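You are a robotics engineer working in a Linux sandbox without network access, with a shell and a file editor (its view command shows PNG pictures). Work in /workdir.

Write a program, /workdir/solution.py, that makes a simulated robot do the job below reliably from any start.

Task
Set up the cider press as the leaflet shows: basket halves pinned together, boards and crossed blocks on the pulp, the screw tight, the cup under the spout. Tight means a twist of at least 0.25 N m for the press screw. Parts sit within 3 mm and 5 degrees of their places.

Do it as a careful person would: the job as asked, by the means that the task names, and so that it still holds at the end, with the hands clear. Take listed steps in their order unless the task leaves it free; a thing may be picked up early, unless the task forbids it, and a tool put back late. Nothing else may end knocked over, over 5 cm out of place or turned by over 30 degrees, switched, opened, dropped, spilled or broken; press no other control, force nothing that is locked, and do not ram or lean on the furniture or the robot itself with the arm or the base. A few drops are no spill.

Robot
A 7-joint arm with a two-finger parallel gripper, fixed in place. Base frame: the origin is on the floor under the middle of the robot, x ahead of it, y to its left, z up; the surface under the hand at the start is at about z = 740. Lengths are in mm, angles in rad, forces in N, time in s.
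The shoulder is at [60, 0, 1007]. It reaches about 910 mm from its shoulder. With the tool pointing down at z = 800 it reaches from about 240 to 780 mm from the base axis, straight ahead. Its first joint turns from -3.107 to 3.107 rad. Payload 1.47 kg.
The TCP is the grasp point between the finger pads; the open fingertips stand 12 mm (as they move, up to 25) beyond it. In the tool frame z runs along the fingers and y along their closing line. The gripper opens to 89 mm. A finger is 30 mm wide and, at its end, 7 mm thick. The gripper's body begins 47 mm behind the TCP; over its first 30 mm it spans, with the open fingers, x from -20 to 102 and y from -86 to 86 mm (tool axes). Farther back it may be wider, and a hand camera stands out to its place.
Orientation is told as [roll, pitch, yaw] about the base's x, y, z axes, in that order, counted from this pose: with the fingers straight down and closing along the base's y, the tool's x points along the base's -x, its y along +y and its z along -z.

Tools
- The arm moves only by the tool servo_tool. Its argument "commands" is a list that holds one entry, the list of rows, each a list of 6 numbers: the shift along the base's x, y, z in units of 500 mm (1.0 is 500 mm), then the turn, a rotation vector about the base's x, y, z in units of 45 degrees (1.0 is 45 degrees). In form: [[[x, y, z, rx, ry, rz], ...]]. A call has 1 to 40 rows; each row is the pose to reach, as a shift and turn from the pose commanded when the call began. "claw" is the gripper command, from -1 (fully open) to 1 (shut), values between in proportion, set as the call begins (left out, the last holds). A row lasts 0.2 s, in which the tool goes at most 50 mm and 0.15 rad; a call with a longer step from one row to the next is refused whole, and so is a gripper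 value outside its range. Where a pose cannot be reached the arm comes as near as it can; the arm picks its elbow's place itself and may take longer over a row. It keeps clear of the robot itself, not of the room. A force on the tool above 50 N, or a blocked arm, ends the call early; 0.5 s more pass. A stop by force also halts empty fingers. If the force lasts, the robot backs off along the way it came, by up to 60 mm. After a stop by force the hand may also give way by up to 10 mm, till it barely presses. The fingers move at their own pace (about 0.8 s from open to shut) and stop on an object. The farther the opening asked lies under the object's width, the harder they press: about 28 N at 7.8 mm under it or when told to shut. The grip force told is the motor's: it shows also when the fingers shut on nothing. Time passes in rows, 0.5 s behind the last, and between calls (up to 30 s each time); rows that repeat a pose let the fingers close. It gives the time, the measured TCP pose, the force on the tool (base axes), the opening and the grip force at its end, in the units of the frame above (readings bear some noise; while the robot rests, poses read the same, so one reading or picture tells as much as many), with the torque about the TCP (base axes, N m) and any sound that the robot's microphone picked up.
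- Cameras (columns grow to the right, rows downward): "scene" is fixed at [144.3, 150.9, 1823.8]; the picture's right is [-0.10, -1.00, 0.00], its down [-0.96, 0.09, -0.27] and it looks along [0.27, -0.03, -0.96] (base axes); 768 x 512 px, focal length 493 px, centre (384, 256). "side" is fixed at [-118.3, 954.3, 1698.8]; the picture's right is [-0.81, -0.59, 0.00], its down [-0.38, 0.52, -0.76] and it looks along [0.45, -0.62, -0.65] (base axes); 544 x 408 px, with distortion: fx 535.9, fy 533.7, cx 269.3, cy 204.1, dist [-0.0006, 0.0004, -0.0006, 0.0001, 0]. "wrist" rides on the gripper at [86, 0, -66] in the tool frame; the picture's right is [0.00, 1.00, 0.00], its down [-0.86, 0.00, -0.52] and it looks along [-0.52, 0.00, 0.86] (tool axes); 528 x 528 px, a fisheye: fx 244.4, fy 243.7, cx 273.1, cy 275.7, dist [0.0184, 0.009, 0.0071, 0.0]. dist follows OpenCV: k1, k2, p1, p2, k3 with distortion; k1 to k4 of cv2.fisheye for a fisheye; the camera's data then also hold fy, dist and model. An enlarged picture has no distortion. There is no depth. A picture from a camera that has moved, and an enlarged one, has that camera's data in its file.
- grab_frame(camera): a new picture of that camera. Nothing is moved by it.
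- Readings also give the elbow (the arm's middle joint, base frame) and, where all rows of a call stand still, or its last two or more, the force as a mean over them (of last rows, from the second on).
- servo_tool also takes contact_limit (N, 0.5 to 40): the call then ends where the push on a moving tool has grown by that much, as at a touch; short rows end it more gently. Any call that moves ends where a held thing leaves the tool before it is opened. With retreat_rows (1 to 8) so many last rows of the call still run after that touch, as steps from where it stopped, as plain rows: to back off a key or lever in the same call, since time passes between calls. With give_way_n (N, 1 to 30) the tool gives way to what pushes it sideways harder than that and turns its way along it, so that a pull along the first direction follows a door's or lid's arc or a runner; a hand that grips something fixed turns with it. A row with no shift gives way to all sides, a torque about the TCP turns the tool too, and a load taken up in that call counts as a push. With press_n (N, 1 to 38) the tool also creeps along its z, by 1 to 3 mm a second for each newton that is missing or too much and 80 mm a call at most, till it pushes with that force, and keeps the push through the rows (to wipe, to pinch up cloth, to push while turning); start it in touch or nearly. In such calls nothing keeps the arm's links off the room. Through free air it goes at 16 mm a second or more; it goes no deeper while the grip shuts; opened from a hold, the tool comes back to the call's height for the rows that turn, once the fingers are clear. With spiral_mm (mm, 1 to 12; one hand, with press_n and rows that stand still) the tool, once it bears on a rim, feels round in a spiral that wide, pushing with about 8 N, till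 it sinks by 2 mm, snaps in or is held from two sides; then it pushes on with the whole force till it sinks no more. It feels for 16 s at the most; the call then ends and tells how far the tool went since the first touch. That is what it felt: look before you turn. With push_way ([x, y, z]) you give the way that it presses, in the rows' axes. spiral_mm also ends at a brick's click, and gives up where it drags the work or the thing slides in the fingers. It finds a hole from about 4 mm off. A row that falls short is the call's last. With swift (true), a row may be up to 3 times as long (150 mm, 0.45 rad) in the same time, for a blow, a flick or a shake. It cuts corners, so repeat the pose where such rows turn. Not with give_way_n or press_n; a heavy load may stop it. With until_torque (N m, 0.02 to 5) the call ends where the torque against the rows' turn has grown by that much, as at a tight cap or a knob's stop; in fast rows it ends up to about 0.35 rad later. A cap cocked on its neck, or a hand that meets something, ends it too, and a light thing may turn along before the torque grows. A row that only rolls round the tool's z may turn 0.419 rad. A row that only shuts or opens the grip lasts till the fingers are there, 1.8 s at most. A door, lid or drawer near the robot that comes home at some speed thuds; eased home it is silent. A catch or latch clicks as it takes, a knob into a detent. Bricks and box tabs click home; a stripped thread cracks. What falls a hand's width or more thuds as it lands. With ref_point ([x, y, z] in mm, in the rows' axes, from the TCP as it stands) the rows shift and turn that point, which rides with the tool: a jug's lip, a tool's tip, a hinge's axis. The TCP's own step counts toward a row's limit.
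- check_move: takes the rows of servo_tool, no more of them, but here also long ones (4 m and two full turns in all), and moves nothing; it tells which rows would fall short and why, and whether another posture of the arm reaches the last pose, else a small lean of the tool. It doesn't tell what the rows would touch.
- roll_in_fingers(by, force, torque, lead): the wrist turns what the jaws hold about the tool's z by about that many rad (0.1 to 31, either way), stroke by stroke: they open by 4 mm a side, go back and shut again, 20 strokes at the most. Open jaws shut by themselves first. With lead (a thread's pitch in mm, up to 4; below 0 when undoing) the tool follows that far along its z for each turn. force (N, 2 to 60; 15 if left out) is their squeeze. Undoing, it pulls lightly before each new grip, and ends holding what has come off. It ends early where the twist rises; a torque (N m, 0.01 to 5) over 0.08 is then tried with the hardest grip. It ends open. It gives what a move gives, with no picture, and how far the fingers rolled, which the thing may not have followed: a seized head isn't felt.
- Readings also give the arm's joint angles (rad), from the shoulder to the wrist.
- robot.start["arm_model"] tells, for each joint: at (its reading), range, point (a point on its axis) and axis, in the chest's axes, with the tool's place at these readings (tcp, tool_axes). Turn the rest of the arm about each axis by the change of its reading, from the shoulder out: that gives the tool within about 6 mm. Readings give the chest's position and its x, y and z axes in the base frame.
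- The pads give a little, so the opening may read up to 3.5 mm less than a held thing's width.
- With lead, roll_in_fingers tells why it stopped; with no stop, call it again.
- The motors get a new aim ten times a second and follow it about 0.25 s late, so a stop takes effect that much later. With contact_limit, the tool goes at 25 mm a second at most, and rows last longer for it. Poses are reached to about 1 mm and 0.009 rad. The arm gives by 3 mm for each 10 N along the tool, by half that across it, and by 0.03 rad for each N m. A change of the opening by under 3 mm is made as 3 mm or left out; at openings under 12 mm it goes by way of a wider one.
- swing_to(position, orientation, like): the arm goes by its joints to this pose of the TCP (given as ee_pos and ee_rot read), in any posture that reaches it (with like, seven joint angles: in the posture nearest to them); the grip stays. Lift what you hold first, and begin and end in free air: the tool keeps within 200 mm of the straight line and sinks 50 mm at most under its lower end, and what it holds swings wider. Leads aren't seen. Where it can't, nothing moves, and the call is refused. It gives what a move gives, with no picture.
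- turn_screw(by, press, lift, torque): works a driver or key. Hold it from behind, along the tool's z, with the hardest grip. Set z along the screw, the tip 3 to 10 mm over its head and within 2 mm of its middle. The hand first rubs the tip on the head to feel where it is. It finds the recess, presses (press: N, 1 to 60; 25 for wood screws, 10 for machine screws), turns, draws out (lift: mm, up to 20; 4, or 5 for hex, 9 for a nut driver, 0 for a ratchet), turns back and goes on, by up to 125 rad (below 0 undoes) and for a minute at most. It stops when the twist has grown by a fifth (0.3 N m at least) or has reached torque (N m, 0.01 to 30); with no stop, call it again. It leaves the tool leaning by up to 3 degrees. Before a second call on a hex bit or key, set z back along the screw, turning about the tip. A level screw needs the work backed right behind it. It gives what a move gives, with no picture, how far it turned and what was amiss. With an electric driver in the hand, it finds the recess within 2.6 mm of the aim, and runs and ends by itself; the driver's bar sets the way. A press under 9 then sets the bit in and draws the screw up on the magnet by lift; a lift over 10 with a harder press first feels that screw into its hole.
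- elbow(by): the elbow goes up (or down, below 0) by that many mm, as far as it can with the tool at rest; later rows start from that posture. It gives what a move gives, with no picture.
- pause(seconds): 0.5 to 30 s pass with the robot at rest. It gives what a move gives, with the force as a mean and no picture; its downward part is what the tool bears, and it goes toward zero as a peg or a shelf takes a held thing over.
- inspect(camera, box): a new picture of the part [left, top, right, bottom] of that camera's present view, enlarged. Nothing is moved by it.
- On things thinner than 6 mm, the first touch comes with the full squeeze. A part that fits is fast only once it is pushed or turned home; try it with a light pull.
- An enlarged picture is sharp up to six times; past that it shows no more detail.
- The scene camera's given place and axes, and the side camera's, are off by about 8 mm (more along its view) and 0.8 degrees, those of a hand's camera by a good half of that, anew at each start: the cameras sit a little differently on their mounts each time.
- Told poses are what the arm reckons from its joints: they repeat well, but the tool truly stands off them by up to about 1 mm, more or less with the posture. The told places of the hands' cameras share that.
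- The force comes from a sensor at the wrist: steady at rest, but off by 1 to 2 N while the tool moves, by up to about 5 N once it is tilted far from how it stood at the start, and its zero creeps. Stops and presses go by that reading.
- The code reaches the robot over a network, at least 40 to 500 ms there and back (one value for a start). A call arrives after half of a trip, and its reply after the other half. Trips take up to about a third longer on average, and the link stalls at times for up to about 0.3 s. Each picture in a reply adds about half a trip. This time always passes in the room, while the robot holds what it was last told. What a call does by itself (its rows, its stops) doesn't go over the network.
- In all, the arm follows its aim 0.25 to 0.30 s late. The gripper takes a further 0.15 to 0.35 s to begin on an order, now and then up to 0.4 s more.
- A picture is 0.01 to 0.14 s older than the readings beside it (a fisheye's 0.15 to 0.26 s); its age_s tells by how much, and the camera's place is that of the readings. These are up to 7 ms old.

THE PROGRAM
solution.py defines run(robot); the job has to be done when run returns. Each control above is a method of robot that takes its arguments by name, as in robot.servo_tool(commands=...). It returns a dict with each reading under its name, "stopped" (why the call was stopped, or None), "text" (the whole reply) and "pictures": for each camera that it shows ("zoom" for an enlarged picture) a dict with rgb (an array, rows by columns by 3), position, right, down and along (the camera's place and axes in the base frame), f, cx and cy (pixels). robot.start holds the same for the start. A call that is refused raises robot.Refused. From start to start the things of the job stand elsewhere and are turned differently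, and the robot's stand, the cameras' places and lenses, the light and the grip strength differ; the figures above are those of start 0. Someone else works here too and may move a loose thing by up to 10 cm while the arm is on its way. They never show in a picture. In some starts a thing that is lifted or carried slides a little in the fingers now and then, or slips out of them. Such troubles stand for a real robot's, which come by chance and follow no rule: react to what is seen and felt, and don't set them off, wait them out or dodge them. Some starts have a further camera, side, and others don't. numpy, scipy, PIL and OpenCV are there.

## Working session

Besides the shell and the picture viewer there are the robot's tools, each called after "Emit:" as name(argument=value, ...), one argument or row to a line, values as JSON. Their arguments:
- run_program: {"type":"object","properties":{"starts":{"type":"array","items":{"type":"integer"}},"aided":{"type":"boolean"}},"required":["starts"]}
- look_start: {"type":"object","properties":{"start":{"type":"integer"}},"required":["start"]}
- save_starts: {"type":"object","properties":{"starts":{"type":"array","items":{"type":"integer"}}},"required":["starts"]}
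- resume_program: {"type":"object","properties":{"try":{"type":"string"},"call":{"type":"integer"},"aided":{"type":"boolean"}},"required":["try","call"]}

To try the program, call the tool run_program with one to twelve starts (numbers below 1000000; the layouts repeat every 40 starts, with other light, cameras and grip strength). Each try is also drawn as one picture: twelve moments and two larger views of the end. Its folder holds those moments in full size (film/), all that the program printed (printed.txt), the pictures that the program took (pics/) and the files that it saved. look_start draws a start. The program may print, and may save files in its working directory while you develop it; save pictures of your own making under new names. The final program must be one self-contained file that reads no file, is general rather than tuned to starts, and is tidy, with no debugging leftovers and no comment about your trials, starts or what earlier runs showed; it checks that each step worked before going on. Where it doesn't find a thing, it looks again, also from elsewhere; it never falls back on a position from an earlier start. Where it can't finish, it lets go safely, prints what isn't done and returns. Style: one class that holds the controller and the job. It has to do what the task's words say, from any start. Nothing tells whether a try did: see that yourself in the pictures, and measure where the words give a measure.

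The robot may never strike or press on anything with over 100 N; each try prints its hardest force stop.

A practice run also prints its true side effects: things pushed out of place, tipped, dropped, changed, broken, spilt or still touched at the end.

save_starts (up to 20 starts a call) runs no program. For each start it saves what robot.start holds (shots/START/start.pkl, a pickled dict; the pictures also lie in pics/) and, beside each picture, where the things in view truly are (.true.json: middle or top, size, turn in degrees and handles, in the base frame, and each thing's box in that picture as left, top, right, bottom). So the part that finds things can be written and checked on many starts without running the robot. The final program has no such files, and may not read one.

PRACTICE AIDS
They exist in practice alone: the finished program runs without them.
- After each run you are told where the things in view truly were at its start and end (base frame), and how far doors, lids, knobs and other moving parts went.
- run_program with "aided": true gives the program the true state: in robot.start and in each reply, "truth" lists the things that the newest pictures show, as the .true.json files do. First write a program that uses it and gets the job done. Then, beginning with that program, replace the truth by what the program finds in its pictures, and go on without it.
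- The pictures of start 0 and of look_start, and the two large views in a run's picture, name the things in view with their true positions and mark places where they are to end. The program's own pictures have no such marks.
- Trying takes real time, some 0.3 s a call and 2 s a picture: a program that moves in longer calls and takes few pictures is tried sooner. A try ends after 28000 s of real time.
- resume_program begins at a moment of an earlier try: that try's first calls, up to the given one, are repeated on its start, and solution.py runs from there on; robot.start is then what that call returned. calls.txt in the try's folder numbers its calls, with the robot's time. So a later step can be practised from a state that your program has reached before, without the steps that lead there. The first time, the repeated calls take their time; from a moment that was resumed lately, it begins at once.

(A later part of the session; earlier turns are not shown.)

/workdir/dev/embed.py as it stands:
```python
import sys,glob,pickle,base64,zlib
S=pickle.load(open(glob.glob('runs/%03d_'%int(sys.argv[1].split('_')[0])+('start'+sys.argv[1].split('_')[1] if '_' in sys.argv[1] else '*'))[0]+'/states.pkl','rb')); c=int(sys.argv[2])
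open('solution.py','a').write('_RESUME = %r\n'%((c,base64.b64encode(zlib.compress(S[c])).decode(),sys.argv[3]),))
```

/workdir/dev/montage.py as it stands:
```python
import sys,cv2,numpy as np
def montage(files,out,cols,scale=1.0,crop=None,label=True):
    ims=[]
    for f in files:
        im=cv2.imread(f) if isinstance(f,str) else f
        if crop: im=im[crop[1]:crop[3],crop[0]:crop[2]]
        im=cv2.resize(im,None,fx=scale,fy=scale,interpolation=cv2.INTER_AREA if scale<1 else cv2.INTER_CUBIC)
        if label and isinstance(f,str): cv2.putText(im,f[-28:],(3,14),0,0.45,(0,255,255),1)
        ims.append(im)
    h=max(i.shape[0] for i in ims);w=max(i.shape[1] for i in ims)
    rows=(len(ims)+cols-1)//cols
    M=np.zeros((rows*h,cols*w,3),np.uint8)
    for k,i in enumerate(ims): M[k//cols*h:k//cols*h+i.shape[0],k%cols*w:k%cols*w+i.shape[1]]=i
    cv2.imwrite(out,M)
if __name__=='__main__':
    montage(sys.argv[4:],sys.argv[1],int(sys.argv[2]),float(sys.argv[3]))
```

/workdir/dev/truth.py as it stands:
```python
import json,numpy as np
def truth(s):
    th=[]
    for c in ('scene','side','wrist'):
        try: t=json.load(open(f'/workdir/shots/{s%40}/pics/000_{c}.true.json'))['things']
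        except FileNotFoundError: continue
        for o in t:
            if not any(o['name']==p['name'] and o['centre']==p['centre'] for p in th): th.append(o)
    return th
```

```bash
cd /workdir; cat src/1_geo.py src/2_shapes.py
```

```text
"""Sets up the cider press: basket halves, pins, boards, crossed blocks, thrust disc, screw, cup.

Every thing is found by fitting a model of its edges to pictures of the hand camera. Poses are
4 x 4 matrices in the base frame, lengths are in mm and angles in rad.
"""
from collections import Counter
from contextlib import suppress
from functools import lru_cache
from itertools import combinations, permutations, product
from types import SimpleNamespace as Record

import cv2
import numpy as np
from numpy import pi, radians
from numpy.linalg import inv, norm
from scipy.ndimage import maximum_filter, maximum_filter1d
from scipy.spatial import ConvexHull
from scipy.spatial.transform import Rotation
from scipy.stats import qmc

BENCH_Z = 740.0
X, Y, Z = np.eye(3)
Setback = RuntimeError  # raised where a step does not go as planned


# ---------------------------------------------------------------- poses

def pose_of(rotation, position=(0, 0, 0)):
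    pose = np.eye(4)
    pose[:3, :3], pose[:3, 3] = rotation, position
    return pose


def shift(x=0.0, y=0.0, z=0.0):
    return pose_of(np.eye(3), (x, y, z))


def turn(vector):
    return pose_of(Rotation.from_rotvec(vector).as_matrix())


def twist(six):
    """The pose that a shift (first three) and a rotation vector (last three) lead to."""
    return shift(*six[:3]) @ turn(six[3:])


def untwist(pose):
    return np.r_[pose[:3, 3], Rotation.from_matrix(pose[:3, :3]).as_rotvec()]


def apply(pose, points):
    return np.asarray(points, float) @ pose[:3, :3].T + pose[:3, 3]


def between(a, b, share):
    """The pose that lies that share of the way from a to b."""
    return a @ twist(share * untwist(inv(a) @ b))


def apart(a, b):
    """Distance and angle between two poses."""
    six = untwist(inv(a) @ b)
    return norm(six[:3]), norm(six[3:])


def unit(vectors):
    return vectors / (norm(vectors, axis=-1, keepdims=True) + 1e-12)


def ramp(value, zero, one):
    return np.clip((value - zero) / (one - zero), 0, 1)


TOOL_DOWN = turn(pi * Y)
CAMERA_MOUNT = shift(86.48, 0, -67.16) @ turn(-0.5435 * Y) @ turn(pi / 2 * Z)


# ---------------------------------------------------------------- models of the things
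# A shape has edges (point, direction, change of colour from left to right), convex solids,
# round shafts (their outline depends on the view) and skin (point, colour).

WOOD, RED, BLACK, PALE, NOT_WOOD = range(5)
ANY, DARKER, BRIGHTER = (0, 0, 0), (-0.6, -0.6, -0.6), (0.6, 0.6, 0.6)
LESS_RED, LESS_WARM = (-1, 1, 0), (-1, 0, 1)


def shape(edges=(), solids=(), shafts=(), skin=(), corners=()):
    return Record(edges=np.reshape(edges, (-1, 9)), solids=list(solids), corners=np.reshape(corners, (-1, 3)),
                  shafts=np.reshape(shafts, (-1, 7)), skin=np.reshape(skin, (-1, 4)))


def joined(*shapes):
    return shape(np.vstack([s.edges for s in shapes]), [b for s in shapes for b in s.solids],
                 *[np.vstack([getattr(s, name) for s in shapes]) for name in ("shafts", "skin", "corners")])


def moved(pose, form):
    rotation, e, s = pose[:3, :3], form.edges, form.shafts
    return shape(np.c_[apply(pose, e[:, :3]), e[:, 3:6] @ rotation.T, e[:, 6:]],
                 [planes @ inv(pose) for planes in form.solids],
                 np.c_[apply(pose, s[:, :3]), apply(pose, s[:, 3:6]), s[:, 6]],
                 np.c_[apply(pose, form.skin[:, :3]), form.skin[:, 3]], apply(pose, form.corners))


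def points_of(form):
    return np.vstack([form.edges[:, :3], form.shafts[:, :6].reshape(-1, 3)])


def stroke(a, b, change=ANY, step=3.0):
    a, b = np.array(a, float), np.array(b, float)
    count = max(2, int(norm(b - a) / step))
    points = a + np.linspace(0, 1, count + 2)[1:-1, None] * (b - a)
    return shape(np.c_[points, np.tile(np.r_[unit(b - a), change], (count, 1))])


def rim(radius, count, start=0.0, end=2 * pi):
    angles = start + (end - start) * (np.arange(count) + 0.5) / count
    return radius * np.c_[np.cos(angles), np.sin(angles)]


def arc(radius, z, change=ANY, start=0.0, end=2 * pi):
    count = int(np.clip(radius * (end - start) / 3, 14, 90))
    x, y = rim(1, count, start, end).T
    return shape(np.c_[radius * x, radius * y, z + 0 * x, -y, x, 0 * x, np.tile(change, (count, 1))])


def oblong(x0, x1, y0, y1):
    return np.array([[x0, y0], [x1, y0], [x1, y1], [x0, y1]], float)


def paint(outline, z, colour):
    return shape(skin=[[x, y, z, colour] for x, y in outline])


def hull(points):
    """The convex solid around the points, as planes that are negative inside."""
    convex = ConvexHull(points)
    return shape(solids=[np.unique(convex.equations.round(6), axis=0)], corners=convex.points[convex.vertices])


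def solid(outline, z0, z1):
    return hull([[x, y, z] for x, y in outline for z in (z0, z1)])


def box(x0, x1, y0, y1, z0, z1, colour=None, step=3.0):
    corners = oblong(x0, x1, y0, y1)
    pieces = [solid(corners, z0, z1)]
    for a, b in zip(corners, np.roll(corners, -1, axis=0)):
        pieces += [stroke([*a, z], [*b, z], step=step) for z in (z0, z1)]
        pieces.append(stroke([*a, z0], [*a, z1], step=2 * step))
    if colour is not None:
        low, size = np.array([x0, y0, z0]), np.array([x1 - x0, y1 - y0, z1 - z0])
        shares = [np.r_[0, np.linspace(0, 1, int(np.clip(s / 12, 1, 6)) + 2)[1:-1], 1] for s in size]
        pieces.append(shape(skin=[[*(low + size * p), colour] for p in product(*shares)
                                  if np.isin(p, (0, 1)).sum() == 1]))
    return joined(*pieces)


def rounded(x0, x1, y0, y1, z0, z1, radius):
    """A box with rounded edges, which show only where they form its outline."""
    corners = np.array(list(product(*[(a + radius, b - radius) for a, b in ((x0, x1), (y0, y1), (z0, z1))])))
    shafts = [[*a, *b, radius] for a, b in combinations(corners, 2) if np.sum(a != b) == 1]
    directions = unit(np.array(list(product((-1, 0, 1), repeat=3))))
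    return joined(hull(np.vstack([corner + radius * directions for corner in corners])), shape(shafts=shafts))


def drum(radius, z0, z1):
    return joined(solid(rim(radius, 20), z0, z1), arc(radius, z0), arc(radius, z1),
                  shape(shafts=[0, 0, z0, 0, 0, z1, radius]))


def around(form, angles):
    return joined(*[moved(turn(a * Z), form) for a in angles])


def stand_shape():
    """Origin on the bench under the nut, x toward the spout."""
    base = oblong(-109, 169, -109, 109)
    fin = joined(stroke([0.9, 12, 169], [0.9, 34, 169], DARKER), stroke([-0.9, 34, 169], [-0.9, 12, 169], DARKER))
    return joined(
        *[stroke([*a, 15], [*b, 15], LESS_WARM, 12) for a, b in zip(base, np.roll(base, -1, axis=0))],
        solid(oblong(-110, 170, -110, 110), 0, 15), paint(oblong(110, 155, -80, 80), 15, WOOD),
        moved(shift(135), joined(arc(32, 17, DARKER), arc(29.7, 17, BRIGHTER), paint(rim(31, 12), 17, PALE))),
        arc(102, 96.5, LESS_RED, 0.2, 2 * pi - 0.2), arc(98.6, 96.5, BRIGHTER, 0.2, 2 * pi - 0.2),
        solid(rim(102, 24), 76, 84), paint(rim(88, 24), 84, RED),
        around(solid(oblong(99, 101.5, -13, 13), 80, 96), np.arange(1, 24) * pi / 12),
        solid(oblong(100, 122, -13, 13), 77, 91), paint(oblong(106, 116, -5, 5), 91, RED),
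        stroke([104, -12, 91], [122, -12, 91]), stroke([104, 12, 91], [122, 12, 91]),
        around(solid(oblong(80, 112, -12, 12), 15, 74), radians([45, 135, 225, 315])),
        solid(rim(59, 20), 80, 160), paint(rim(42, 10), 160, WOOD),
        arc(10.5, 169, DARKER), arc(7.1, 169, BRIGHTER), around(fin, (0, pi)))


def basket_shape():
    """Origin under the axis of the whole basket, x toward the middle of this half."""
    staves = around(box(62.3, 71.8, -7.5, 7.5, 0, 109.6, WOOD, 4), (np.arange(10) - 4.5) * STAVE_PITCH)
    eye = joined(drum(6.6, 85, 97.8), arc(3.6, 97.8, BRIGHTER), paint(rim(5, 3), 98, BLACK))
    return joined(staves, *[moved(shift(x, y), eye) for x, y, _ in EYES])


def pin_shape():
    """Origin under the middle of the plate, y along the plate."""
    prong = joined(solid(rim(2.5, 8), -25, 0), shape(shafts=[0, 0, -23, 0, 0, 0, 2.5]))
    return joined(box(-5.8, 5.8, -17.7, 17.7, 0.5, 5.8, step=2), rounded(-5.9, 5.9, -12.8, 12.8, 5.7, 30.2, 2.6),
                  paint(oblong(-3, 3, -9, 9), 30.2, BLACK),
                  moved(shift(0, 12), prong), moved(shift(0, -12), prong))


def rack_shape():
    return joined(box(-90, 90, -35, 35, 0, 40, WOOD, 7), paint(oblong(-102, 102, -47, 47), 0, NOT_WOOD))


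def board_shape():
    """Origin under the press's axis, x toward the round edge."""
    reach = np.arccos(2 / 59.7)
    edges = [piece for z in (0, 12.3) for piece in
             (arc(59.7, z, ANY, -reach, reach), stroke([2, 13, z], [2, 59, z]), stroke([2, -59, z], [2, -13, z]))]
    outline = np.vstack([rim(59.7, 16, -reach, reach), [[2, 59.6], [2, -59.6]]])
    return joined(*edges, arc(11.7, 12.3, ANY, -1.3, 1.3), solid(outline, 0, 12.3),
                  box(23.2, 36.8, -39.8, 39.8, 12.3, 26.2, WOOD), paint(rim(52, 10, -1.4, 1.4), 12.3, WOOD),
                  paint(oblong(10, 14, -30, 30), 12.3, WOOD), paint(rim(68, 8, -1.5, 1.5), 0, NOT_WOOD),
                  paint(oblong(-8, -6, -30, 30), 0, NOT_WOOD))


def block_shape():
    ends = [(x, side * y) for x in (-5, 0, 5) for y in (47, 52, 57) for side in (-1, 1)]
    return joined(box(-10.7, 10.7, -41.8, 41.8, 0, 20, WOOD),
                  paint(np.vstack([oblong(-18, 18, -20, 20), ends]), 0, NOT_WOOD))


def disc_shape():
    return joined(drum(41.5, 0, 6), drum(15.8, 6, 18), arc(7.1, 18, BRIGHTER), arc(7.1, 0), paint(rim(30, 12), 6, RED),
                  paint(rim(26, 12), 0, RED), paint(rim(11.5, 4), 18, RED), paint(rim(50, 10), 0, NOT_WOOD))


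def cup_shape():
    section = ((24, 0), (25.7, 0), (24.8, 52), (27.2, 52))
    wall = around(hull([[r, y, z] for r, z in section for y in (-4.6, 4.6)]), np.arange(18) * pi / 9)
    flanks = [[0, 0, z, 0, 0, z + 12, 27.1 + 0.023 * z] for z in (3, 15, 27, 39)]
    return joined(wall, solid(rim(25, 12), 0, 4), arc(26.6, 1), arc(28, 52.5), arc(24.7, 52.5), shape(shafts=flanks),
                  paint(rim(26.4, 12), 52.5, PALE), paint(rim(27.6, 8), 26, PALE), paint(rim(15, 4), 0, PALE))


def screw_shape():
    """Origin at the tip, z toward the knob, x toward a lobe."""
    angles = np.linspace(0, 2 * pi, 61)
    lobes = (26.9 + 1.9 * np.cos(6 * angles))[:, None] * np.c_[np.cos(angles), np.sin(angles)]
    outline = [shape([*(a + b) / 2, z, *unit(b - a), 0, *ANY])
               for z in (109.3, 120.4) for a, b in zip(lobes, lobes[1:])]
    return joined(*outline, solid(rim(25.5, 18), 109, 121), drum(13, 94.3, 106.1), solid(rim(5.3, 10), 0, 94),
                  shape(shafts=[[0, 0, 5, 0, 0, 72, 5.2], [0, 0, 74, 0, 0, 94, 5.85]]), arc(3.4, 0),
                  paint(rim(18, 6), 122, BLACK), paint(lobes[:60:5], 115, BLACK), paint(rim(20, 6), 108, BLACK))


def bench_shape():
    """Origin at the front corner by the wall, x away from the robot, y along the front edge."""
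    seams = [stroke([x + side, 500 + 480 * side, 0], [x + side, 500 - 480 * side, 0], BRIGHTER, 30)
             for x in (135, 270, 405, 541) for side in (-1.0, 1.0)]
    return joined(*seams, stroke([0, 1000, 0], [0, 0, 0], ANY, 14), stroke([0, 0, 0], [670, 0, 0], BRIGHTER, 10))


def leaflet_shape():
    """Origin under the right end of the printed face's foot, x away from the reader."""
    face = joined(stroke([0, 0, 0], [300, 0, 0], DARKER, 8), stroke([0, 420, 0], [0, 0, 0], DARKER, 8),
                  stroke([300, 420, 0], [0, 420, 0], DARKER, 16),
                  paint([(x, y) for x in (5, 60, 120) for y in (5, 415)] + [(5, 100), (5, 210), (5, 320)], 0, PALE))
    return joined(moved(turn(-pi / 3 * Y), face),
                  hull([[x, y, z] for x, z in ((0, 0), (154, 266), (230, 0)) for y in (0, 420)]))


def fingertip(gap):
    """How far the fingertips stand beyond the TCP at that opening."""
    return np.sqrt(55 ** 2 - (gap / 2 - 8.93) ** 2) - 30.04


@lru_cache(maxsize=None)
def hand_shape(gap):
    """Solids of the hand at that opening, with points on them, in the tool frame."""
    tip, half = fingertip(gap), gap / 2
    finger = [(-15, 15, half, half + 7, tip - 11, tip, 5), (-15, 15, half, half + 11, tip - 22, tip - 11, 7),
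              (-14, 14, half, half + 13.5, tip - 40, tip - 22, 8), (-13, 13, half + 2, half + 20, tip - 52, tip - 40, 9),
              (-13, 13, half + 2, half + 34, -60, tip - 52, 10), (-13, 13, 30, 53 + 0.38 * gap, -100, -44 - 0.07 * gap, 14)]
    boxes = finger + [(x0, x1, -y1, -y0, z0, z1, step) for x0, x1, y0, y1, z0, z1, step in finger]
    boxes += [(-21, 21, -47, 47, -80, -47, 12), (-39, 39, -50, 50, -150, -80, 17)]
    unseen = [(-58, -39, -22, 22, -140, -95, 17), (70, 104, -16, 16, -92, -60, 12), (39, 80, -6, 6, -135, -85, 14)]
    hand = joined(*[solid(oblong(*b[:4]), *b[4:6]) for b in boxes])
    hand.boxes = [np.array(list(product(b[:2], b[2:4], b[4:6]))) for b in boxes]
    points = []
    for *sides, step in boxes + unseen:
        low, high = np.reshape(sides, (3, 2)).T
        grid = np.array(list(product(*[np.linspace(a, b, int((b - a) / step) + 2) for a, b in zip(low, high)])))
        points.append(grid[(np.isclose(grid, low) | np.isclose(grid, high)).any(axis=1)])
    hand.points = np.vstack(points)
    hand.margins = 8 * ramp(hand.points[:, 2], -10, -80)
    return hand


def depth_outside(points, solids):
    """How far each point lies outside the nearest solid, at least; negative inside."""
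    columns = np.vstack([points.T, np.ones(len(points))]).astype(np.float32)
    return np.min([(np.float32(planes) @ columns).max(axis=0) for planes in solids], axis=0)


def hidden(points, eye, solids):
    """Which points the solids hide from the eye."""
    if not solids or not len(points):
        return np.zeros(len(points), bool)
    starts = np.cumsum([0] + [len(s) for s in solids[:-1]])
    planes = np.vstack(solids)
    here = planes[:, :3] @ points.T + planes[:, 3:] + 0.4
    rise = (planes[:, :3] @ eye + planes[:, 3] + 0.4)[:, None] - here + 1e-9
    crossing = -here / rise
    enters = np.maximum.reduceat(np.where(rise < 0, crossing, 0), starts)
    leaves = np.minimum.reduceat(np.where(rise < 0, 1, crossing), starts)
    return (np.maximum(enters, 0) < np.minimum(leaves, 1)).any(axis=0)


STAVE_PITCH = radians(17.66)
EYES = [(12.1, -83, 98), (12.1, 83, 98)]
SHAPES = {"stand": stand_shape(), "basket half": basket_shape(), "pin": pin_shape(), "rack": rack_shape(),
          "board": board_shape(), "block": block_shape(), "disc": disc_shape(), "cup": cup_shape(),
          "screw": screw_shape(), "bench": bench_shape(), "leaflet": leaflet_shape()}
```

```bash
cd /workdir; cat src/4_parts.py; cat dev/build.sh
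```

```text
# ---------------------------------------------------------------- the parts, their grips and their places

def pinches(point, heading, width, floor=None, leans=(0, 15, 30, 45), cost=0.0, plays=(10, 6)):
    """Grips about a point, closing across the heading and leaning about their closing line.

    The fingertips go down to the floor height, or 12 mm past the point where none is given.
    """
    grips = []
    for flip, lean, play in product((0, pi), radians(sorted({*leans, *(-a for a in leans)})), plays):
        depth = 12 if floor is None else (point[2] - floor - 15 * abs(np.sin(lean))) / np.cos(lean)
        tool = shift(*point) @ turn((heading + flip) * Z) @ turn(lean * Y) @ TOOL_DOWN
        grips.append(Record(tool=tool @ shift(z=depth - fingertip(width)), width=width, opening=width + play,
                            cost=cost + abs(lean) + abs(10 - play) / 5))
    return grips


def grips_around(pose, point, closing, width, cost=0.0, depths=(-2, 3, 9, 15), play=11):
    """Grips from above and from the sides on one handhold of a thing that lies anyhow."""
    closing = pose[:3, :3] @ closing
    if abs(closing[2]) > 0.9:
        return []
    down = unit(closing[2] * closing - Z)
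    frame = inv(pose) @ pose_of(np.c_[np.cross(closing, down), closing, down], apply(pose, point))
    return [Record(tool=frame @ turn(flip * Z) @ turn(lean * Y) @ shift(aside, 0, depth - fingertip(width)),
                   width=width, opening=min(width + play, 88.5),
                   cost=cost + abs(lean) / 2 + (15 - depth + abs(aside)) / 8)
            for flip, lean, aside, depth in product((0, pi), radians(range(-63, 64, 9)), (-9, 0, 9), depths)]


def grips_of(thing, anyhow=False):
    """Ways to take a thing, as tool poses in its own frame: the exact ones, or any that hold it."""
    kind, headings = thing.kind, np.arange(6) * pi / 6
    if anyhow or toppled(thing):
        options = [grips_around(thing.pose, *hold) for hold in HANDHOLDS[kind]]
    elif kind == "basket half":
        options = [pinches(apply(turn(a * Z), [66.8, 0, z]), a + pi / 2, 13, floor, [lean], cost + 0.6 * abs(a), (11, 16))
                   for a in np.arange(-4, 5) * STAVE_PITCH for lean, z, floor, cost in WALL_GRIPS]
    elif kind == "pin":
        options = [pinches([0, 0, 21], heading, width, 15.5, leans, cost + steep)
                   for heading, width, cost in ((pi / 2, 12, 0), (0, 26, 0.5))
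                   for leans, steep in (((0, 10, 20), 0), ((30, 40), 2.5))]
    elif kind == "board":
        options = [pinches([30, y, 20], pi / 2, 14, 13.7, cost=abs(y) / 30) for y in (0, -15, 15)]
        options.append(pinches([30, 0, 21], 0, 80, 14.5, cost=2.0, plays=[9]))
    elif kind == "block":
        options = [pinches([0, y, 11], pi / 2, 22, 2.5, cost=abs(y) / 20) for y in (0, -12, 12, -24, 24, -36, 36)]
        options.append(pinches([0, 0, 12], 0, 84, 4, cost=4.5, plays=[5]))
    elif kind == "disc":
        options = [pinches([0, 0, 14], a, 32, 7.5, (0, 15, 30), plays=[10]) for a in headings]
    elif kind == "cup":
        options = [pinches([0, 0, 40], a, 56, leans=(0, 15, 30), plays=[10]) for a in headings]
        options += [pinches(apply(turn(a * Z), [24, 0, z]), a + pi / 2, 8, floor, [lean], 1.0, [play])
                    for a in np.arange(12) * pi / 6 for lean, z, floor, play in CUP_GRIPS]
    elif upright(thing.pose):
        options = [[grip for grip in pinches([0, 0, 115], a, 54, plays=[14]) if grip.tool[2, 0] < 0.01]
                   for a in headings]
    else:
        level = np.arctan2(*thing.pose[2, 1::-1])
        knob = pinches([0, 0, 114.5], level, 54, leans=range(0, 91, 10), plays=(14, 9))
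        options = [[grip for grip in knob if grip.tool[2, 0] < 0.01],
                   pinches([0, 0, 72], level, 11, leans=range(70, 121, 10), plays=[14])]
        across = unit(np.cross(thing.pose[2, :3], Z))
        options += [grips_around(thing.pose, z * Z, across, 11, 3.0, ON_SHAFT) for z in (45, 70)]
    return [grip for option in options for grip in option]


def upright(pose):
    return pose[2, 2] > 0.95


def toppled(thing):
    return thing.pose[2, 2] < -0.5 if thing.kind == "screw" else not upright(thing.pose)


def flat_view(tools):
    """The cost of a low camera, from which a thing's place is seen less exactly."""
    return 1.5 * ramp(tools[..., 2, :3] @ CAMERA_MOUNT[:3, 3], 62, 10)


def prong_side(grip):
    """Toward which end of a pin the camera sits in that grip."""
    return np.copysign(1, (grip.tool @ CAMERA_MOUNT)[1, 3])


def place(x, y, z, yaw=0.0):
    return Record(pose=shift(x, y, z) @ turn(yaw * Z), thing=None, tries=0)


def spins(count):
    return [turn(2 * pi * k / count * Z) for k in range(count)]


def among(thing, things):
    return any(thing is other for other in things)


def extent(thing):
    return apply(thing.pose, points_of(SHAPES[thing.kind]))


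def inside_of(form):
    """Some points spread through the body of a shape, without a pin's prongs."""
    points = form.corners.min(axis=0) + SCATTER[:, :3] * np.ptp(form.corners, axis=0)
    return points[(depth_outside(points, form.solids) < -1) & (points[:, 2] > 0)][:300]


def clearance(thing, other):
    return depth_outside(extent(thing), obstacle(SHAPES[other.kind], other.pose).solids).min()


def likeness(kind, found):
    """How surely a fit shows a thing of that kind. What is not of wood, or goes on past an end, is no block."""
    if kind == "block" and apply(found.pose, MIDDLES[kind])[2] < BENCH_Z + 15:
        return found.quality - 0.35 * max(ramp(found.alone, 0.6, 0.35), ramp(found.colour, 0.25, 0.05))
    return found.edges if kind == "pin" else found.quality


def idle_turn(thing, pose):
    """How a screw has turned about its own axis from that pose, which makes no difference to a grip."""
    return turn(untwist(inv(pose) @ thing.pose)[5] * (thing.kind == "screw") * Z)


def displacement(thing, pose):
    """How far the thing's points lie from where they would be at that pose, at the most."""
    points = points_of(SHAPES[thing.kind])
    if thing.kind == "screw":
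        points = points * Z
    return norm(apply(pose, points) - apply(thing.pose, points), axis=1).max()


PARTS = {"rack": 1, "basket half": 2, "board": 2, "disc": 1, "cup": 1, "block": 4, "screw": 1, "pin": 2}
ROUND = ("disc", "cup")
MIDDLES = {kind: points_of(SHAPES[kind]).mean(axis=0) for kind in PARTS}
INSIDES = {kind: inside_of(SHAPES[kind]) for kind in PARTS}
# For each kind: into how many turns it looks the same, and the offsets from its place by which it comes in.
SYMMETRY = {"basket half": 1, "pin": 2, "board": 1, "block": 2, "disc": 12, "screw": 12, "cup": 12, "rack": 2}
WAY_IN = {"basket half": [(0, 0, 128), (0, 0, 22)], "pin": [(0, 0, 52)],
          "board": [(-2, 0, 47), (-2, 0, 39), (-2, 0, 22), (0.4, 0, 14)], "block": [(0, 0, 45), (0, 0, 12)],
          "disc": [(0, 0, 40), (0, 0, 12)], "screw": [(0, 0, 103), (0, 0, 87)],
          "cup": [(24, 0, 70), (24, 0, 4), (0, 0, 4)]}
CUP_FROM_THE_SIDE = [[(0, y, 70), (0, y, 4), (0, 0, 4)] for y in (-55, 55)]
SEARCH = np.array([(0, 0, 0), (0, 0, 0), (1.8, 0, 0), (-1.5, 0, 0), (0.4, 1.4, 0), (0.4, -1.4, 0),
                   (3.4, 0, 0), (-3, 0, 0), (1, 3, 0), (1, -3, 0)])
# Lean, height, fingertip height and cost of grips whose pads span two staves of the basket, and touch no third.
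# In the last two a half hangs askew.
WALL_GRIPS = [(0, 100, 84, 0), (15, 101, 84, 0), (30, 104.5, 84, 0), (40, 108.6, 88, 2), (50, 111.5, 90, 4)]
CUP_GRIPS = [(0, 44, 32, 11), (18, 44, 32, 11), (29, 50, 34, 8)]
# Where a toppled thing can be pinched (as grips_around takes it), and the tilt from which it falls upright.
ON_SHAFT = (4.5, 8)
RADIALS = [turn(k * pi / 6 * Z)[:3, 0] for k in range(12)]
STAVES = [turn((k - 4.5) * STAVE_PITCH * Z)[:3, 0] for k in range(10)]
HANDHOLDS = {"basket half": [(67 * r + z * Z, r, 13) for r in STAVES for z in (8, 102)]
             + [(67 * r + 55 * Z, r, 10) for r in STAVES[::9]],
             "pin": [((x, 0, 21), Y, 26) for x in (-0.6, 2)] + [((0, y, 21), X, 12) for y in (-5, 5)]
             + [((0, 0, z), Y, width, 2, (1.5, 4), 7) for z, width in ((3, 35), (-14, 29))],
             "board": [((30, y, 20), X, 14) for y in (-25, 0, 25)] + [((30, y, 6), X, 57) for y in (-14, 14)]
             + [((30, 0, 20), Y, 80)] + [((48 * r + 6 * Z), Z, 12) for r in STAVES[::3]],
             "block": [((0, 0, 10), Y, 84)] + [((0, y, 10), *side) for y in (-32, 0, 32) for side in ((X, 22), (Z, 20))],
             "disc": [hold for r in RADIALS[:6] for hold in ((3 * Z, r, 83), (13 * Z, r, 32))]
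             + [(33 * r + 3 * Z, Z, 6) for r in RADIALS],
             "cup": [(z * Z, r, 55) for r in RADIALS[:6] for z in (12, 26, 40)],
             "screw": [(z * Z, r, 11, 0, ON_SHAFT) for r in RADIALS[:6] for z in (20, 50, 72)]}
TIPPING = {"basket half": 20, "board": 75, "block": 20, "disc": 75, "cup": 40}
LOOKALIKES = {"basket half": [turn(k * STAVE_PITCH * Z) @ flip for k in (-1, 0, 1)
                              for flip in (np.eye(4), shift(z=109.6) @ turn(pi * X))],
              "block": [shift(-10, 0, 10) @ turn(pi / 2 * Y)], "cup": [shift(z=53.5) @ turn(pi * X)],
              "screw": spins(18)[1:3]}
HAND_OUTLINE = hull(np.minimum(hand_shape(10).points, [999, 999, 12])).corners
HAND_BODY = np.array([[*corner, 1] for corner in HAND_OUTLINE if corner[2] < -30])
UPRIGHT_REACH = 645
# The mast on the robot's pedestal, from the first joint, and how far that joint may turn toward it.
MAST = np.array([-160, 165, 0])
LEFTMOST = 1.8
# How far the forearm's axis keeps from things: as a rule, and where that leaves no grip.
WIDE_BERTH, NARROW_BERTH = 75, 55
TOLERANCE = 1.8
TIGHT_TIP = 148.5
PIN_LEAN = radians(14)
HALF_LEAN = radians(7.5)
LYING_SCREW = shift(z=6.1) @ turn(radians(78.7) * Y)


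def leaflet_steps():
    """The places of the parts in the stand's frame, in the leaflet's order."""
    return [("basket half", [place(-0.2, 0, 84), place(0.2, 0, 84, pi)]),
            ("pin", [place(0, y, 182, pi / 2) for y in (-83, 83)]),
            ("board", [place(0.4, 0, 159), place(-0.4, 0, 159, pi)]),
            ("block", [place(0, y, 185, pi / 2) for y in (-26, 26)]),
            ("block", [place(x, 0, 205) for x in (-26, 26)]),
            ("disc", [place(0, 0, 225)]),
            ("screw", [place(0, 0, 162)]),
            ("cup", [place(135, 0, 16)])]


def obstacle(form, pose):
    """A shape's solids where it stands, with a ball around them."""
    middle = (form.corners.min(axis=0) + form.corners.max(axis=0)) / 2
    return Record(solids=[planes @ inv(pose) for planes in form.solids], middle=apply(pose, middle),
                  radius=1.1 * norm(form.corners - middle, axis=1).max())


def resting(kind, up):
    """The pose in which a thing lies over the origin on the plane z = 0, with that direction of its own up."""
    pose = turn(-np.arccos(np.clip(up[2], -1, 1)) * Y) @ turn(-np.arctan2(up[1], up[0]) * Z)
    return shift(*-apply(pose, MIDDLES[kind])[:2], -apply(pose, SHAPES[kind].corners)[:, 2].min()) @ pose


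def leaned(kind, pose, tilt):
    """The pose tilted by that rotation vector, with the thing's lowest corner as low as before."""
    tilted = pose_of((turn(tilt) @ pose)[:3, :3], pose[:3, 3])
    before, after = (apply(p, SHAPES[kind].corners)[:, 2].min() for p in (pose, tilted))
    return shift(z=before - after) @ tilted


def directions(kind):
    """Directions in a thing's frame, spread over all the ways in which it can be tipped."""
    ups = []
    for tilt in np.linspace(0, pi, 11):
        count = 1 if SYMMETRY[kind] > 2 else max(1, 2 * round(10 * np.sin(tilt) / SYMMETRY[kind]))
        ups += [(turn(2 * pi * k / count / SYMMETRY[kind] * Z) @ turn(tilt * Y))[:3, 2] for k in range(count)]
    return ups


def ways_to_rest(thing):
    """Poses over the origin in which a thing may be let go: as it is to lie, or nearer to that than it is."""
    if thing.kind == "screw":
        return [LYING_SCREW @ turn((pi - np.arctan2(*thing.pose[2, 1::-1])) * Z) @ spin
                for spin in spins(12 if toppled(thing) else 1)]
    if thing.kind == "pin":
        return [resting("pin", up) for up in (X, -X, unit(X + Y), unit(X - Y), unit(Y - X), -unit(X + Y))]
    ups = [up for up in directions(thing.kind) if up[2] > np.cos(radians(TIPPING[thing.kind] * toppled(thing) + 1))]
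    arched = thing.kind == "basket half" and thing.pose[2, 0] > -0.5 and toppled(thing)
    if arched or thing.kind in ("basket half", "cup") and thing.pose[2, 2] < -0.5:
        ups.append(-X)
    return [turn(-np.arctan2(up[1], up[0]) * Z).T @ resting(thing.kind, up) @ spin
            for up in ups for spin in spins(SYMMETRY[thing.kind])]


def settled(kind, pose):
    """The pose, set level and onto the bench where it is nearly so. A block is the same upside down."""
    middle = shift(*MIDDLES[kind])
    if kind == "block" and pose[2, 2] < 0:
        pose = pose @ middle @ turn(pi * Y) @ inv(middle)
    if pose[2, 2] > np.cos(radians(3.5)):
        pose = shift(*apply(pose, MIDDLES[kind])) @ turn(np.arctan2(pose[1, 0], pose[0, 0]) * Z) @ inv(middle)
    lowest = apply(pose, SHAPES[kind].corners)[:, 2].min()
    return shift(z=(BENCH_Z - lowest) * (lowest < BENCH_Z + 2.5)) @ pose


def paced(poses, step):
    """Poses along a chain, at most a step apart, closer together toward both ends."""
    lengths = [max(way / step, angle / min(0.14, step / 150)) for way, angle in map(apart, poses, poses[1:])]
    marks = np.cumsum([0, *lengths]) + 1e-9 * np.arange(len(poses))
    shares = np.linspace(0, 1, int(1.5 * marks[-1]) + 2)[1:]
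    at = np.interp(marks[-1] * (shares - np.sin(2 * pi * shares) / (4 * pi)), marks, np.arange(len(poses)))
    first = np.minimum(at.astype(int), len(poses) - 2)
    return [between(poses[k], poses[k + 1], share) for k, share in zip(first, at - first)]

#!/bin/bash
# build.sh            -> clean final;  build.sh dbg [RUN CALL [code]] -> with hook (resuming from that checkpoint)
cd /workdir
if [ "$1" = dbg ]; then cat src/[1-5]_*.py dev/hook.py > solution.py; else cat src/[1-5]_*.py | grep -v '#D$' > solution.py; fi
if [ -n "$2" ]; then python3 dev/embed.py "$2" "$3" "${4:-job.assemble()}"; fi
python3 -c "import ast;ast.parse(open('solution.py').read())" && wc -l solution.py
```

```bash
cd /workdir; cat /tmp/room.py; sed -n 1,60p dev/lib.py; grep -n "CHECKPOINT\|identify basket\|SETBACK" runs/038_start140/dbg.txt | cut -c1-170 | sed -n 14,40p; grep -n "pin" runs/038_start128/dbg.txt | grep "review\|grip\|eyes" | cut -c1-190
```

```text
from lib import *
def why(job,thing,g,n=5):
    ob=job.obstacles(); names=['bench','col','mast']+['f%d'%k for k in range(len(job.furniture)-3)]+['stand']+[t.kind for t in job.things]
    tools=np.array([[t,t@shift(z=-35),t@shift(z=-70),shift(*job.way_out(thing)[-1])@t] for t in (thing.pose@gr.tool for gr in g)])
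    j,s=job.inverse(tools.reshape(-1,4,4)); j=j.reshape(-1,4,7); s=s.reshape(-1,4).max(axis=1); out=[]
    for k in np.flatnonzero(np.isfinite(s)):
        r=job.room(j[k],g[k].opening,ob); out.append((r.min(),k,r.min(axis=0),r.min(axis=1)))
    out.sort(key=lambda o:-o[0]); print(len(g),'reachable',len(out))
    for r,k,rr,rp in out[:n]: print(round(r,1),g[k].opening,round(g[k].cost,1),six(g[k].tool@TOOL_DOWN),[(n,round(float(x),1)) for n,x in zip(names,rr) if x<3],rp)
import sys,pickle,time,glob; sys.path.insert(0,'/workdir/dev')
for _f in sorted(glob.glob('/workdir/src/[1-5]_*.py'))+['/workdir/dev/hook.py']: exec(compile(open(_f).read(),_f,'exec'))
from truth import truth
from montage import montage
def dbg(*a):
    if VERBOSE: print(*[round(float(x), 2) if isinstance(x, (float, np.floating)) else x for x in a])
VERBOSE=True
def checkpoint(job): pass
def cand(*a): pass
NAMES=_NAMES
def true_pose(o):
    k=NAMES.get(o['name']); c=o['centre']; y=radians(o['yaw'])
    off={'stand':(-90,30,84.5),'basket half':(90,38.5,55),'board':(90,31,13),'block':(0,0,10),'disc':(0,0,9),'pin':(0,0,2),'cup':(0,0,26),'rack':(0,0,20),'screw':(0,0,61.5)}[k]
    return k,shift(*c)@turn((y+radians(off[0]))*Z)@shift(-off[1],0,-off[2])
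def add_hand(v,gap):
    tool=v.told@inv(CAMERA_MOUNT); h=hand_shape(round(gap)); v.hand=moved(tool,h).solids; v.hand_corners=[apply(tool,c) for c in h.boxes]
    return v
def rundir(n):
    a,_,b=str(n).partition('_'); return glob.glob(f'/workdir/runs/{int(a):03d}_'+(f'start{b}' if b else '*'))[0]
def load(n): return pickle.load(open(rundir(n)+'/views.pkl','rb'))
def mkview(d,corr=None):
    v=add_hand(view_of({**d['picture'],'rgb':cv2.imdecode(d['rgb'],1)},d['correction'] if corr is None else corr),d['gap']); v.call=d['call']; v.things=d['things']; return v
def draw(v,items,scale=1,rgb=None):
    im=np.clip(v.image**2-10,0,255).astype(np.uint8)[:,:,::-1]; im=cv2.resize(im,None,fx=scale,fy=scale,interpolation=cv2.INTER_CUBIC).copy()
    for form,pose,col,*oth in items:
        e=visible_edges(v,form,pose,oth[0] if oth else [])
        for p in (project(v,apply(pose,e[:,:3]))+.5)*scale-.5: cv2.circle(im,(int(p[0]*16),int(p[1]*16)),8,col,-1,cv2.LINE_AA,4)
    if hasattr(v,'call'): cv2.putText(im,str(v.call),(3,16),0,0.6,(0,255,255),1)
    return im
def state(n,c=None):
    S=pickle.load(open(rundir(n)+'/states.pkl','rb')); job=CiderPress.__new__(CiderPress); job.berth=75; job.__dict__.update(pickle.loads(S[c or max(S)])[0]); return job
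MID=_MID
def posture(*a): pass
77:199    identify basket half 4 [792. 451.   6.] 0.24 1060 [803.1 417.6 818.2 | -63.8 95.9 107.0] E(31.6 2.0 -8.1) z78.2
78:199    identify basket half 4 [779. 444.  30.] 0.21 1489 [796.2 439.6 763.3 | -0.1 0.7 149.7] E(31.0 -0.5 23.2) z23.3
79:199    identify basket half 4 [746. 426.  88.] 0.19 1222 [728.8 352.1 885.4 | -27.7 81.2 100.1] E(-15.4 -43.0 78.7) z145.4
112:291 CHECKPOINT
123:312 CHECKPOINT
131:326 SETBACK the basket half has slipped out
146:364    identify basket half 4 [823. 479.   6.] 0.6 1410 [759.6 467.4 812.1 | 9.7 89.5 3.9] E(-1.1 1.6 -0.9) z72.1
148:376    identify basket half 4 [-169.  843.    6.] 0.23 1106 [-119.0 779.8 856.9 | 8.4 135.1 72.8] E(-769.1 515.5 22.8) z116.9
151:390    identify basket half 4 [259. 572.   6.] 0.17 1262 [294.0 458.3 853.9 | 50.3 113.3 92.3] E(-335.3 205.8 48.7) z113.9
152:390    identify basket half 4 [269. 568.  30.] 0.2 1212 [249.1 512.1 869.7 | -104.0 30.4 -43.1] E(-324.7 204.6 70.3) z129.7
153:401    identify basket half 4 [-86. 745.   6.] 0.25 1067 [-125.0 734.7 825.4 | -80.1 27.0 -53.0] E(-700.4 421.0 48.2) z85.4
154:413    identify basket half 4 [334. 835.   6.] 0.26 804 [411.9 809.2 829.6 | 57.4 -93.6 -111.8] E(-294.1 501.2 27.6) z89.6
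157:427    identify basket half 4 [694. 259.   6.] 0.19 1633 [654.7 263.1 865.6 | -135.9 -99.8 20.0] E(9.7 -17.8 14.8) z125.6
158:427    identify basket half 4 [685. 262.  30.] 0.18 1152 [585.5 354.5 829.3 | -46.7 65.2 -62.1] E(0.9 -1.3 36.9) z89.3
159:438    identify basket half 4 [161. 630.   6.] 0.17 1356 [170.4 660.6 836.5 | -12.9 97.7 -127.6] E(-488.0 279.2 53.7) z96.5
160:438    identify basket half 4 [176. 622.  30.] 0.17 1205 [208.8 566.1 877.8 | 14.1 -131.1 -97.1] E(-485.4 286.3 72.6) z137.8
162:449    identify basket half 4 [540. 523.   6.] 0.32 713 [466.8 474.3 821.4 | -48.2 64.6 9.1] E(-115.5 181.6 2.9) z81.4
163:449    identify basket half 4 [540. 512.  30.] 0.33 519 [489.2 454.4 851.4 | -84.3 52.2 55.3] E(-141.1 189.9 17.0) z111.4
164:449    identify basket half 4 [540. 485.  88.] 0.23 1195 [506.0 520.0 938.8 | 96.2 -52.6 -24.0] E(-147.3 137.0 133.4) z198.8
185:515 CHECKPOINT
199:540 CHECKPOINT
200:540 SETBACK no grip was found for the basket half
202:558    identify basket half 4 [760. 467.   6.] 0.61 1387 [759.0 466.5 812.9 | 9.4 89.5 3.8] E(-1.7 0.7 -0.1) z72.9
217:593    identify basket half 4 [825. 478.   6.] 0.64 1409 [759.7 467.6 811.9 | 9.9 89.5 4.1] E(-1.0 2.0 -1.1) z71.9
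219:605    identify basket half 4 [330. 840.   6.] 0.28 806 [311.9 818.5 800.8 | -56.5 26.9 -39.5] E(-52.8 343.6 -53.8) z60.8
221:616    identify basket half 4 [541. 524.   6.] 0.3 662 [538.7 534.6 854.8 | 119.7 3.5 -73.5] E(89.0 12.2 -71.0) z114.8
222:616    identify basket half 4 [541. 513.  30.] 0.31 595 [445.8 455.6 864.3 | -66.2 86.1 6.5] E(63.7 -11.6 -62.8) z124.3
45: 82 grip pin [0.0 0.0 40.4 | -0.0 -0.0 -90.0] 22 1.07 to [0.0 -83.0 182.0 | 0.0 0.0 90.0] 
61:113    review pin 0.6 132 [-0.1 0.9 -0.0 | 0.0 -0.0 -0.2] E(1.4 0.1 0.0) z182.0
63:113 grip pin [0.0 0.0 40.4 | -0.0 -0.0 -90.0] 22 1.04 to [0.0 83.0 182.0 | 0.0 0.0 90.0] 
79:142    review pin 0.58 132 [-0.1 -0.8 -0.0 | 0.0 0.0 3.5] E(0.8 0.6 0.0) z182.0
80:142    review pin 0.7 132 [1.7 0.4 -0.0 | 0.0 0.0 0.3] E(2.5 -0.9 -0.0) z182.0
82:142 grip pin [0.0 0.0 40.4 | -0.0 -0.0 -90.0] 22 1.53 to [0.0 -83.0 182.0 | 0.0 0.0 90.0] 
93:162    review pin 0.59 134 [-0.7 0.9 -0.0 | 0.0 -0.0 -0.6] E(0.5 0.7 0.0) z182.0
94:162    review pin 0.69 132 [0.0 -0.0 -0.0 | 0.0 0.0 -0.2] E(2.5 -1.0 -0.0) z182.0
108:184    review pin 0.57 134 [0.1 -0.1 -0.0 | 0.0 -0.0 0.0] E(0.6 0.6 -0.0) z182.0
109:184    review pin 0.71 133 [-0.0 0.0 -0.0 | 0.0 -0.0 0.2] E(2.5 -0.9 -0.0) z182.0
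124:211    review pin 0.62 135 [0.7 -0.0 -0.0 | 0.0 -0.0 -3.6] E(1.1 0.1 -0.0) z182.0
```

```bash
cd /workdir; cat dev/final.py; cat dev/summary.sh; sed -n 1,200p dev/hook.py | cut -c1-220
```

```text
# final.py RUN [starts]: true offsets of the parts from their places (stand frame), at the last picture (or at calls given with @)
import sys; sys.path.insert(0,'/workdir/dev'); from lib import *
def offsets(T,axis=None):
    P=[(o,*true_pose(o)) for o in T if o['name'] in NAMES]; S=[p for o,k,p in P if k=='stand']
    if not S: return None
    S=S[0]; S[2,3]=740; out=[]
    for kind,spots in leaflet_steps():
        for sp in spots:
            want=apply(sp.pose*np.array([[1,1,1,kind not in('board','basket half')]]*2+[[1]*4]*2),MID[kind]); c=[(norm((apply(inv(S),o['centre'])-want)*[1,1,.3 if kind=='screw' else 1]),o,p) for o,k,p in P if k==kind]
            if not c: out.append((kind,None)); continue
            d,o,p=min(c,key=lambda x:x[0]); e=apply(inv(S),o['centre'])-want; per=360/SYMMETRY[kind]
            y=0 if SYMMETRY[kind]>2 else (np.degrees(untwist(inv(S@sp.pose)@p)[5])+per/2)%per-per/2
            out.append((kind,e,y,o['tilt']))
    return out
def fmt(out): return ' '.join(o[0][:3]+('?' if o[1] is None else ' far' if norm(o[1][:2])>30 else '(%.0f,%.0f,%.0f%s%s)'%(*(o[1]+.01),' y%.0f'%o[2] if abs(o[2])>2.5 else '',' t%d'%o[3] if o[3]>1 else '')+'!'*int(norm(o[1]*[1,1,o[0]!='screw'])>2.9)) for o in out).replace('-0','0')
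def merged(D,upto=1e9):
    T={}
    for d in D:
        if d['call']<=upto:
            for n in {o['name'] for o in d['truth']}:
                new=[o for o in d['truth'] if o['name']==n]
                T[n]=new if len(new)>=PARTS.get(NAMES.get(n),1) else new+[o for o in T.get(n,[]) if all(norm(np.subtract(o['centre'],q['centre']))>12 for q in new)]
    return [o for v in T.values() for o in v]
if __name__=='__main__':
    for d in sorted(glob.glob(f'/workdir/runs/{int(sys.argv[1]):03d}_*')):
        s=d.split('start')[1]; args=[a for a in sys.argv[2:] if a[0]!='@']
        if args and s not in args: continue
        D=load(f'{sys.argv[1]}_{s}')
        for c in [int(a[1:]) for a in sys.argv[2:] if a[0]=='@'] or [1e9]: print(s,fmt(offsets(merged(D,c))))
#!/bin/bash
cd /workdir; export OMP_NUM_THREADS=1; date +%H:%M; python3 dev/final.py $1 | grep '!\|far\|?\| y[-0-9]\| t[0-9]'
for d in runs/$(printf %03d $1)_*; do echo -n "$(basename $d | cut -c10-): "; grep "SETBACK\|HARD\|INJECT\|Traceback\|drawn" $d/dbg.txt | sed 's/SETBACK //; s/the //g; s/  */ /g' | cut -c1-70 | tr '\n' ';'; echo " nudges $(grep -c NUDGE $d/dbg.txt)"; done


import pickle, traceback, time as _time
np.set_printoptions(precision=2, suppress=True, linewidth=220)
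_D = Record(lookouts=[], views=[], truth=[], calls=0, time=0, file=None, t0=_time.time())
_NAMES = {'press stand':'stand','basket half':'basket half','pressing board':'board','pressing block':'block','thrust disc':'disc','locking pin':'pin','juice cup':'cup','press screw':'screw','pin rack':'rack'}
_MID = {'stand':(30,0,84.5),'basket half':(38.5,0,55),'board':(31,0,13),'block':(0,0,10),'disc':(0,0,9),'pin':(0,0,2),'cup':(0,0,26),'rack':(0,0,20),'screw':(0,0,61.5)}
def dbg(*a):
    if _D.file is None: _D.file = open('dbg.txt', 'w')
    a = [round(float(x), 2) if isinstance(x, (float, np.floating)) else x for x in a]
    print(f'{_D.calls:3d}', *a, file=_D.file, flush=True)
def six(p):
    s = untwist(p); return '[%.1f %.1f %.1f | %.1f %.1f %.1f]' % (*s[:3], *np.degrees(s[3:]))
def err(t):
    c = apply(t.pose, _MID[t.kind]); ds = [c - o['centre'] for o in _D.truth if _NAMES.get(o['name']) == t.kind]
    return 'E(%.1f %.1f %.1f) z%.1f' % (*min(ds, key=norm), t.pose[2,3]-740) if ds else '@(%.0f %.0f %.0f)' % tuple(c)
def hand_err(job, pose, first=False):
    t = job.held; c = apply(pose, _MID[t.kind]); os_ = [o for o in _D.truth if _NAMES.get(o['name']) == t.kind]
    if not os_: return ''
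    o = min(os_, key=lambda o: norm(o['centre'] - c)); h = apply(inv(job.tool), o['centre']); mine = apply(inv(job.tool), c)
    if first: _D.h0 = h; _D.m0 = mine; return ''
    return 'T(%.1f %.1f %.1f) M(%.1f %.1f %.1f) tilt %s/%.0f' % (*(h - _D.h0), *(mine - _D.m0), o['tilt'], np.degrees(np.arccos(min(1, pose[2, 2]))))
def keep(job, view):
    _D.views.append(dict(call=_D.calls, rgb=cv2.imencode('.png', _D.picture['rgb'])[1], picture={k: v for k, v in _D.picture.items() if k != 'rgb'}, gap=job.gap, correction=job.correction,
        things=[(t.kind, (job.tool @ t.in_hand if t is job.held else t.pose).copy(), t is job.held) for t in ([job.stand] if job.stand else []) + job.things], truth=_D.truth))
def cand(t, guess, found):
    os_ = [o for o in _D.truth if _NAMES.get(o['name']) == t.kind]; c = apply(t.pose, _MID[t.kind]); d = min([norm(c - o['centre']) for o in os_] or [99])
    if (found.quality > 0.62) != (d < 6) or found.quality > .62 and (found.quality < .7 or d > 3): dbg('   cand', t.kind, np.array([guess.quality, guess.alone, found.edges, found.colour, found.alone]), found.count, err(t
def all_tiles(job, view, point):
    _D.lookouts.append(dict(call=_D.calls, point=point, stand=job.stand.pose.copy()))
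    if len(_D.lookouts) <= 0:
        for cell in product(range(3), range(3)): view.tiles[cell] = job.picture([TILE_EDGES[list(cell)] - 2, TILE_EDGES[np.add(cell, 1)] + 2])
class _Spy:
    def __init__(s, r): s.r = r; s.start = r.start; s.Refused = r.Refused; _D.truth = r.start.get('truth', [])
    def __getattr__(s, n):
        def f(**k):
            _D.calls += 1
            o = getattr(s.r, n)(**k); _D.time = o.get('time', _D.time)
            if o.get('truth'): _D.truth = o['truth']
            if 'left the tool' in str(o.get('stopped')): dbg('   SLIP at', np.round(o['ee_pos']), 'gap', o['finger_gap'])
            if o.get('pictures'): _D.picture = list(o['pictures'].values())[-1]
            for line in o['text'].split('\n'):
                if any(w in line.lower() for w in ('sound', 'heard', 'thud', 'click', 'crack')): dbg('   TEXT', line[:200])
            for line in o['text'].split('\n'):
                if line.startswith('hardest') and line != getattr(_D, 'hard', ''): _D.hard = line; dbg('   HARD', line, o['stopped'])
            return o
        return f
_STATES = {}
def checkpoint(job):
    d = {k: v for k, v in job.__dict__.items() if k not in ('robot', 'lens', 'earlier')}; d['earlier'] = {}
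    d['lens'] = Record(**{k: v for k, v in job.lens.__dict__.items() if k not in ('image', 'tones', 'blurred')})
    _STATES[_D.calls] = pickle.dumps((d, _D.truth)); dbg('CHECKPOINT')
_RESUME = None
def debug_run(robot):
    try:
        if _RESUME:
            import base64, zlib
            job = CiderPress.__new__(CiderPress); job.robot = _Spy(robot); d, _D.truth = pickle.loads(zlib.decompress(base64.b64decode(_RESUME[1])))
            job.__dict__.update(d); _D.calls = _RESUME[0]
            for (k, old), (_, new) in zip(job.steps, leaflet_steps()):
                for a, b in zip(old, new):
                    if a.thing is None: a.pose = b.pose
            exec(_RESUME[2])
        else:
            job = CiderPress(_Spy(robot)); job.run()
    except Exception as e:
        dbg(traceback.format_exc()); print('EXC', repr(e))
    dbg('END time', _D.time, 'real', round(_time.time() - _D.t0), 'cpu', round(_time.process_time()))
    pickle.dump(_D.views, open('views.pkl', 'wb')); pickle.dump(_STATES, open('states.pkl', 'wb')); pickle.dump(_D.lookouts, open('lookouts.pkl', 'wb'))
def posture(job, reply):
    if not hasattr(job, 'model') or 'elbow' not in reply: return
    w = job.inverse([job.tool])[0]; d = norm(job.forward(w)[1][0, 3] - job.forward(job.joints[None])[1][0, 3])
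    if d > 110 and abs(d - getattr(_D, 'dev', 0)) > 30 or 'blocked' in str(reply['stopped']): dbg('   ELBOW', round(d), job.joints, 'want', w[0])
    _D.dev = d
```

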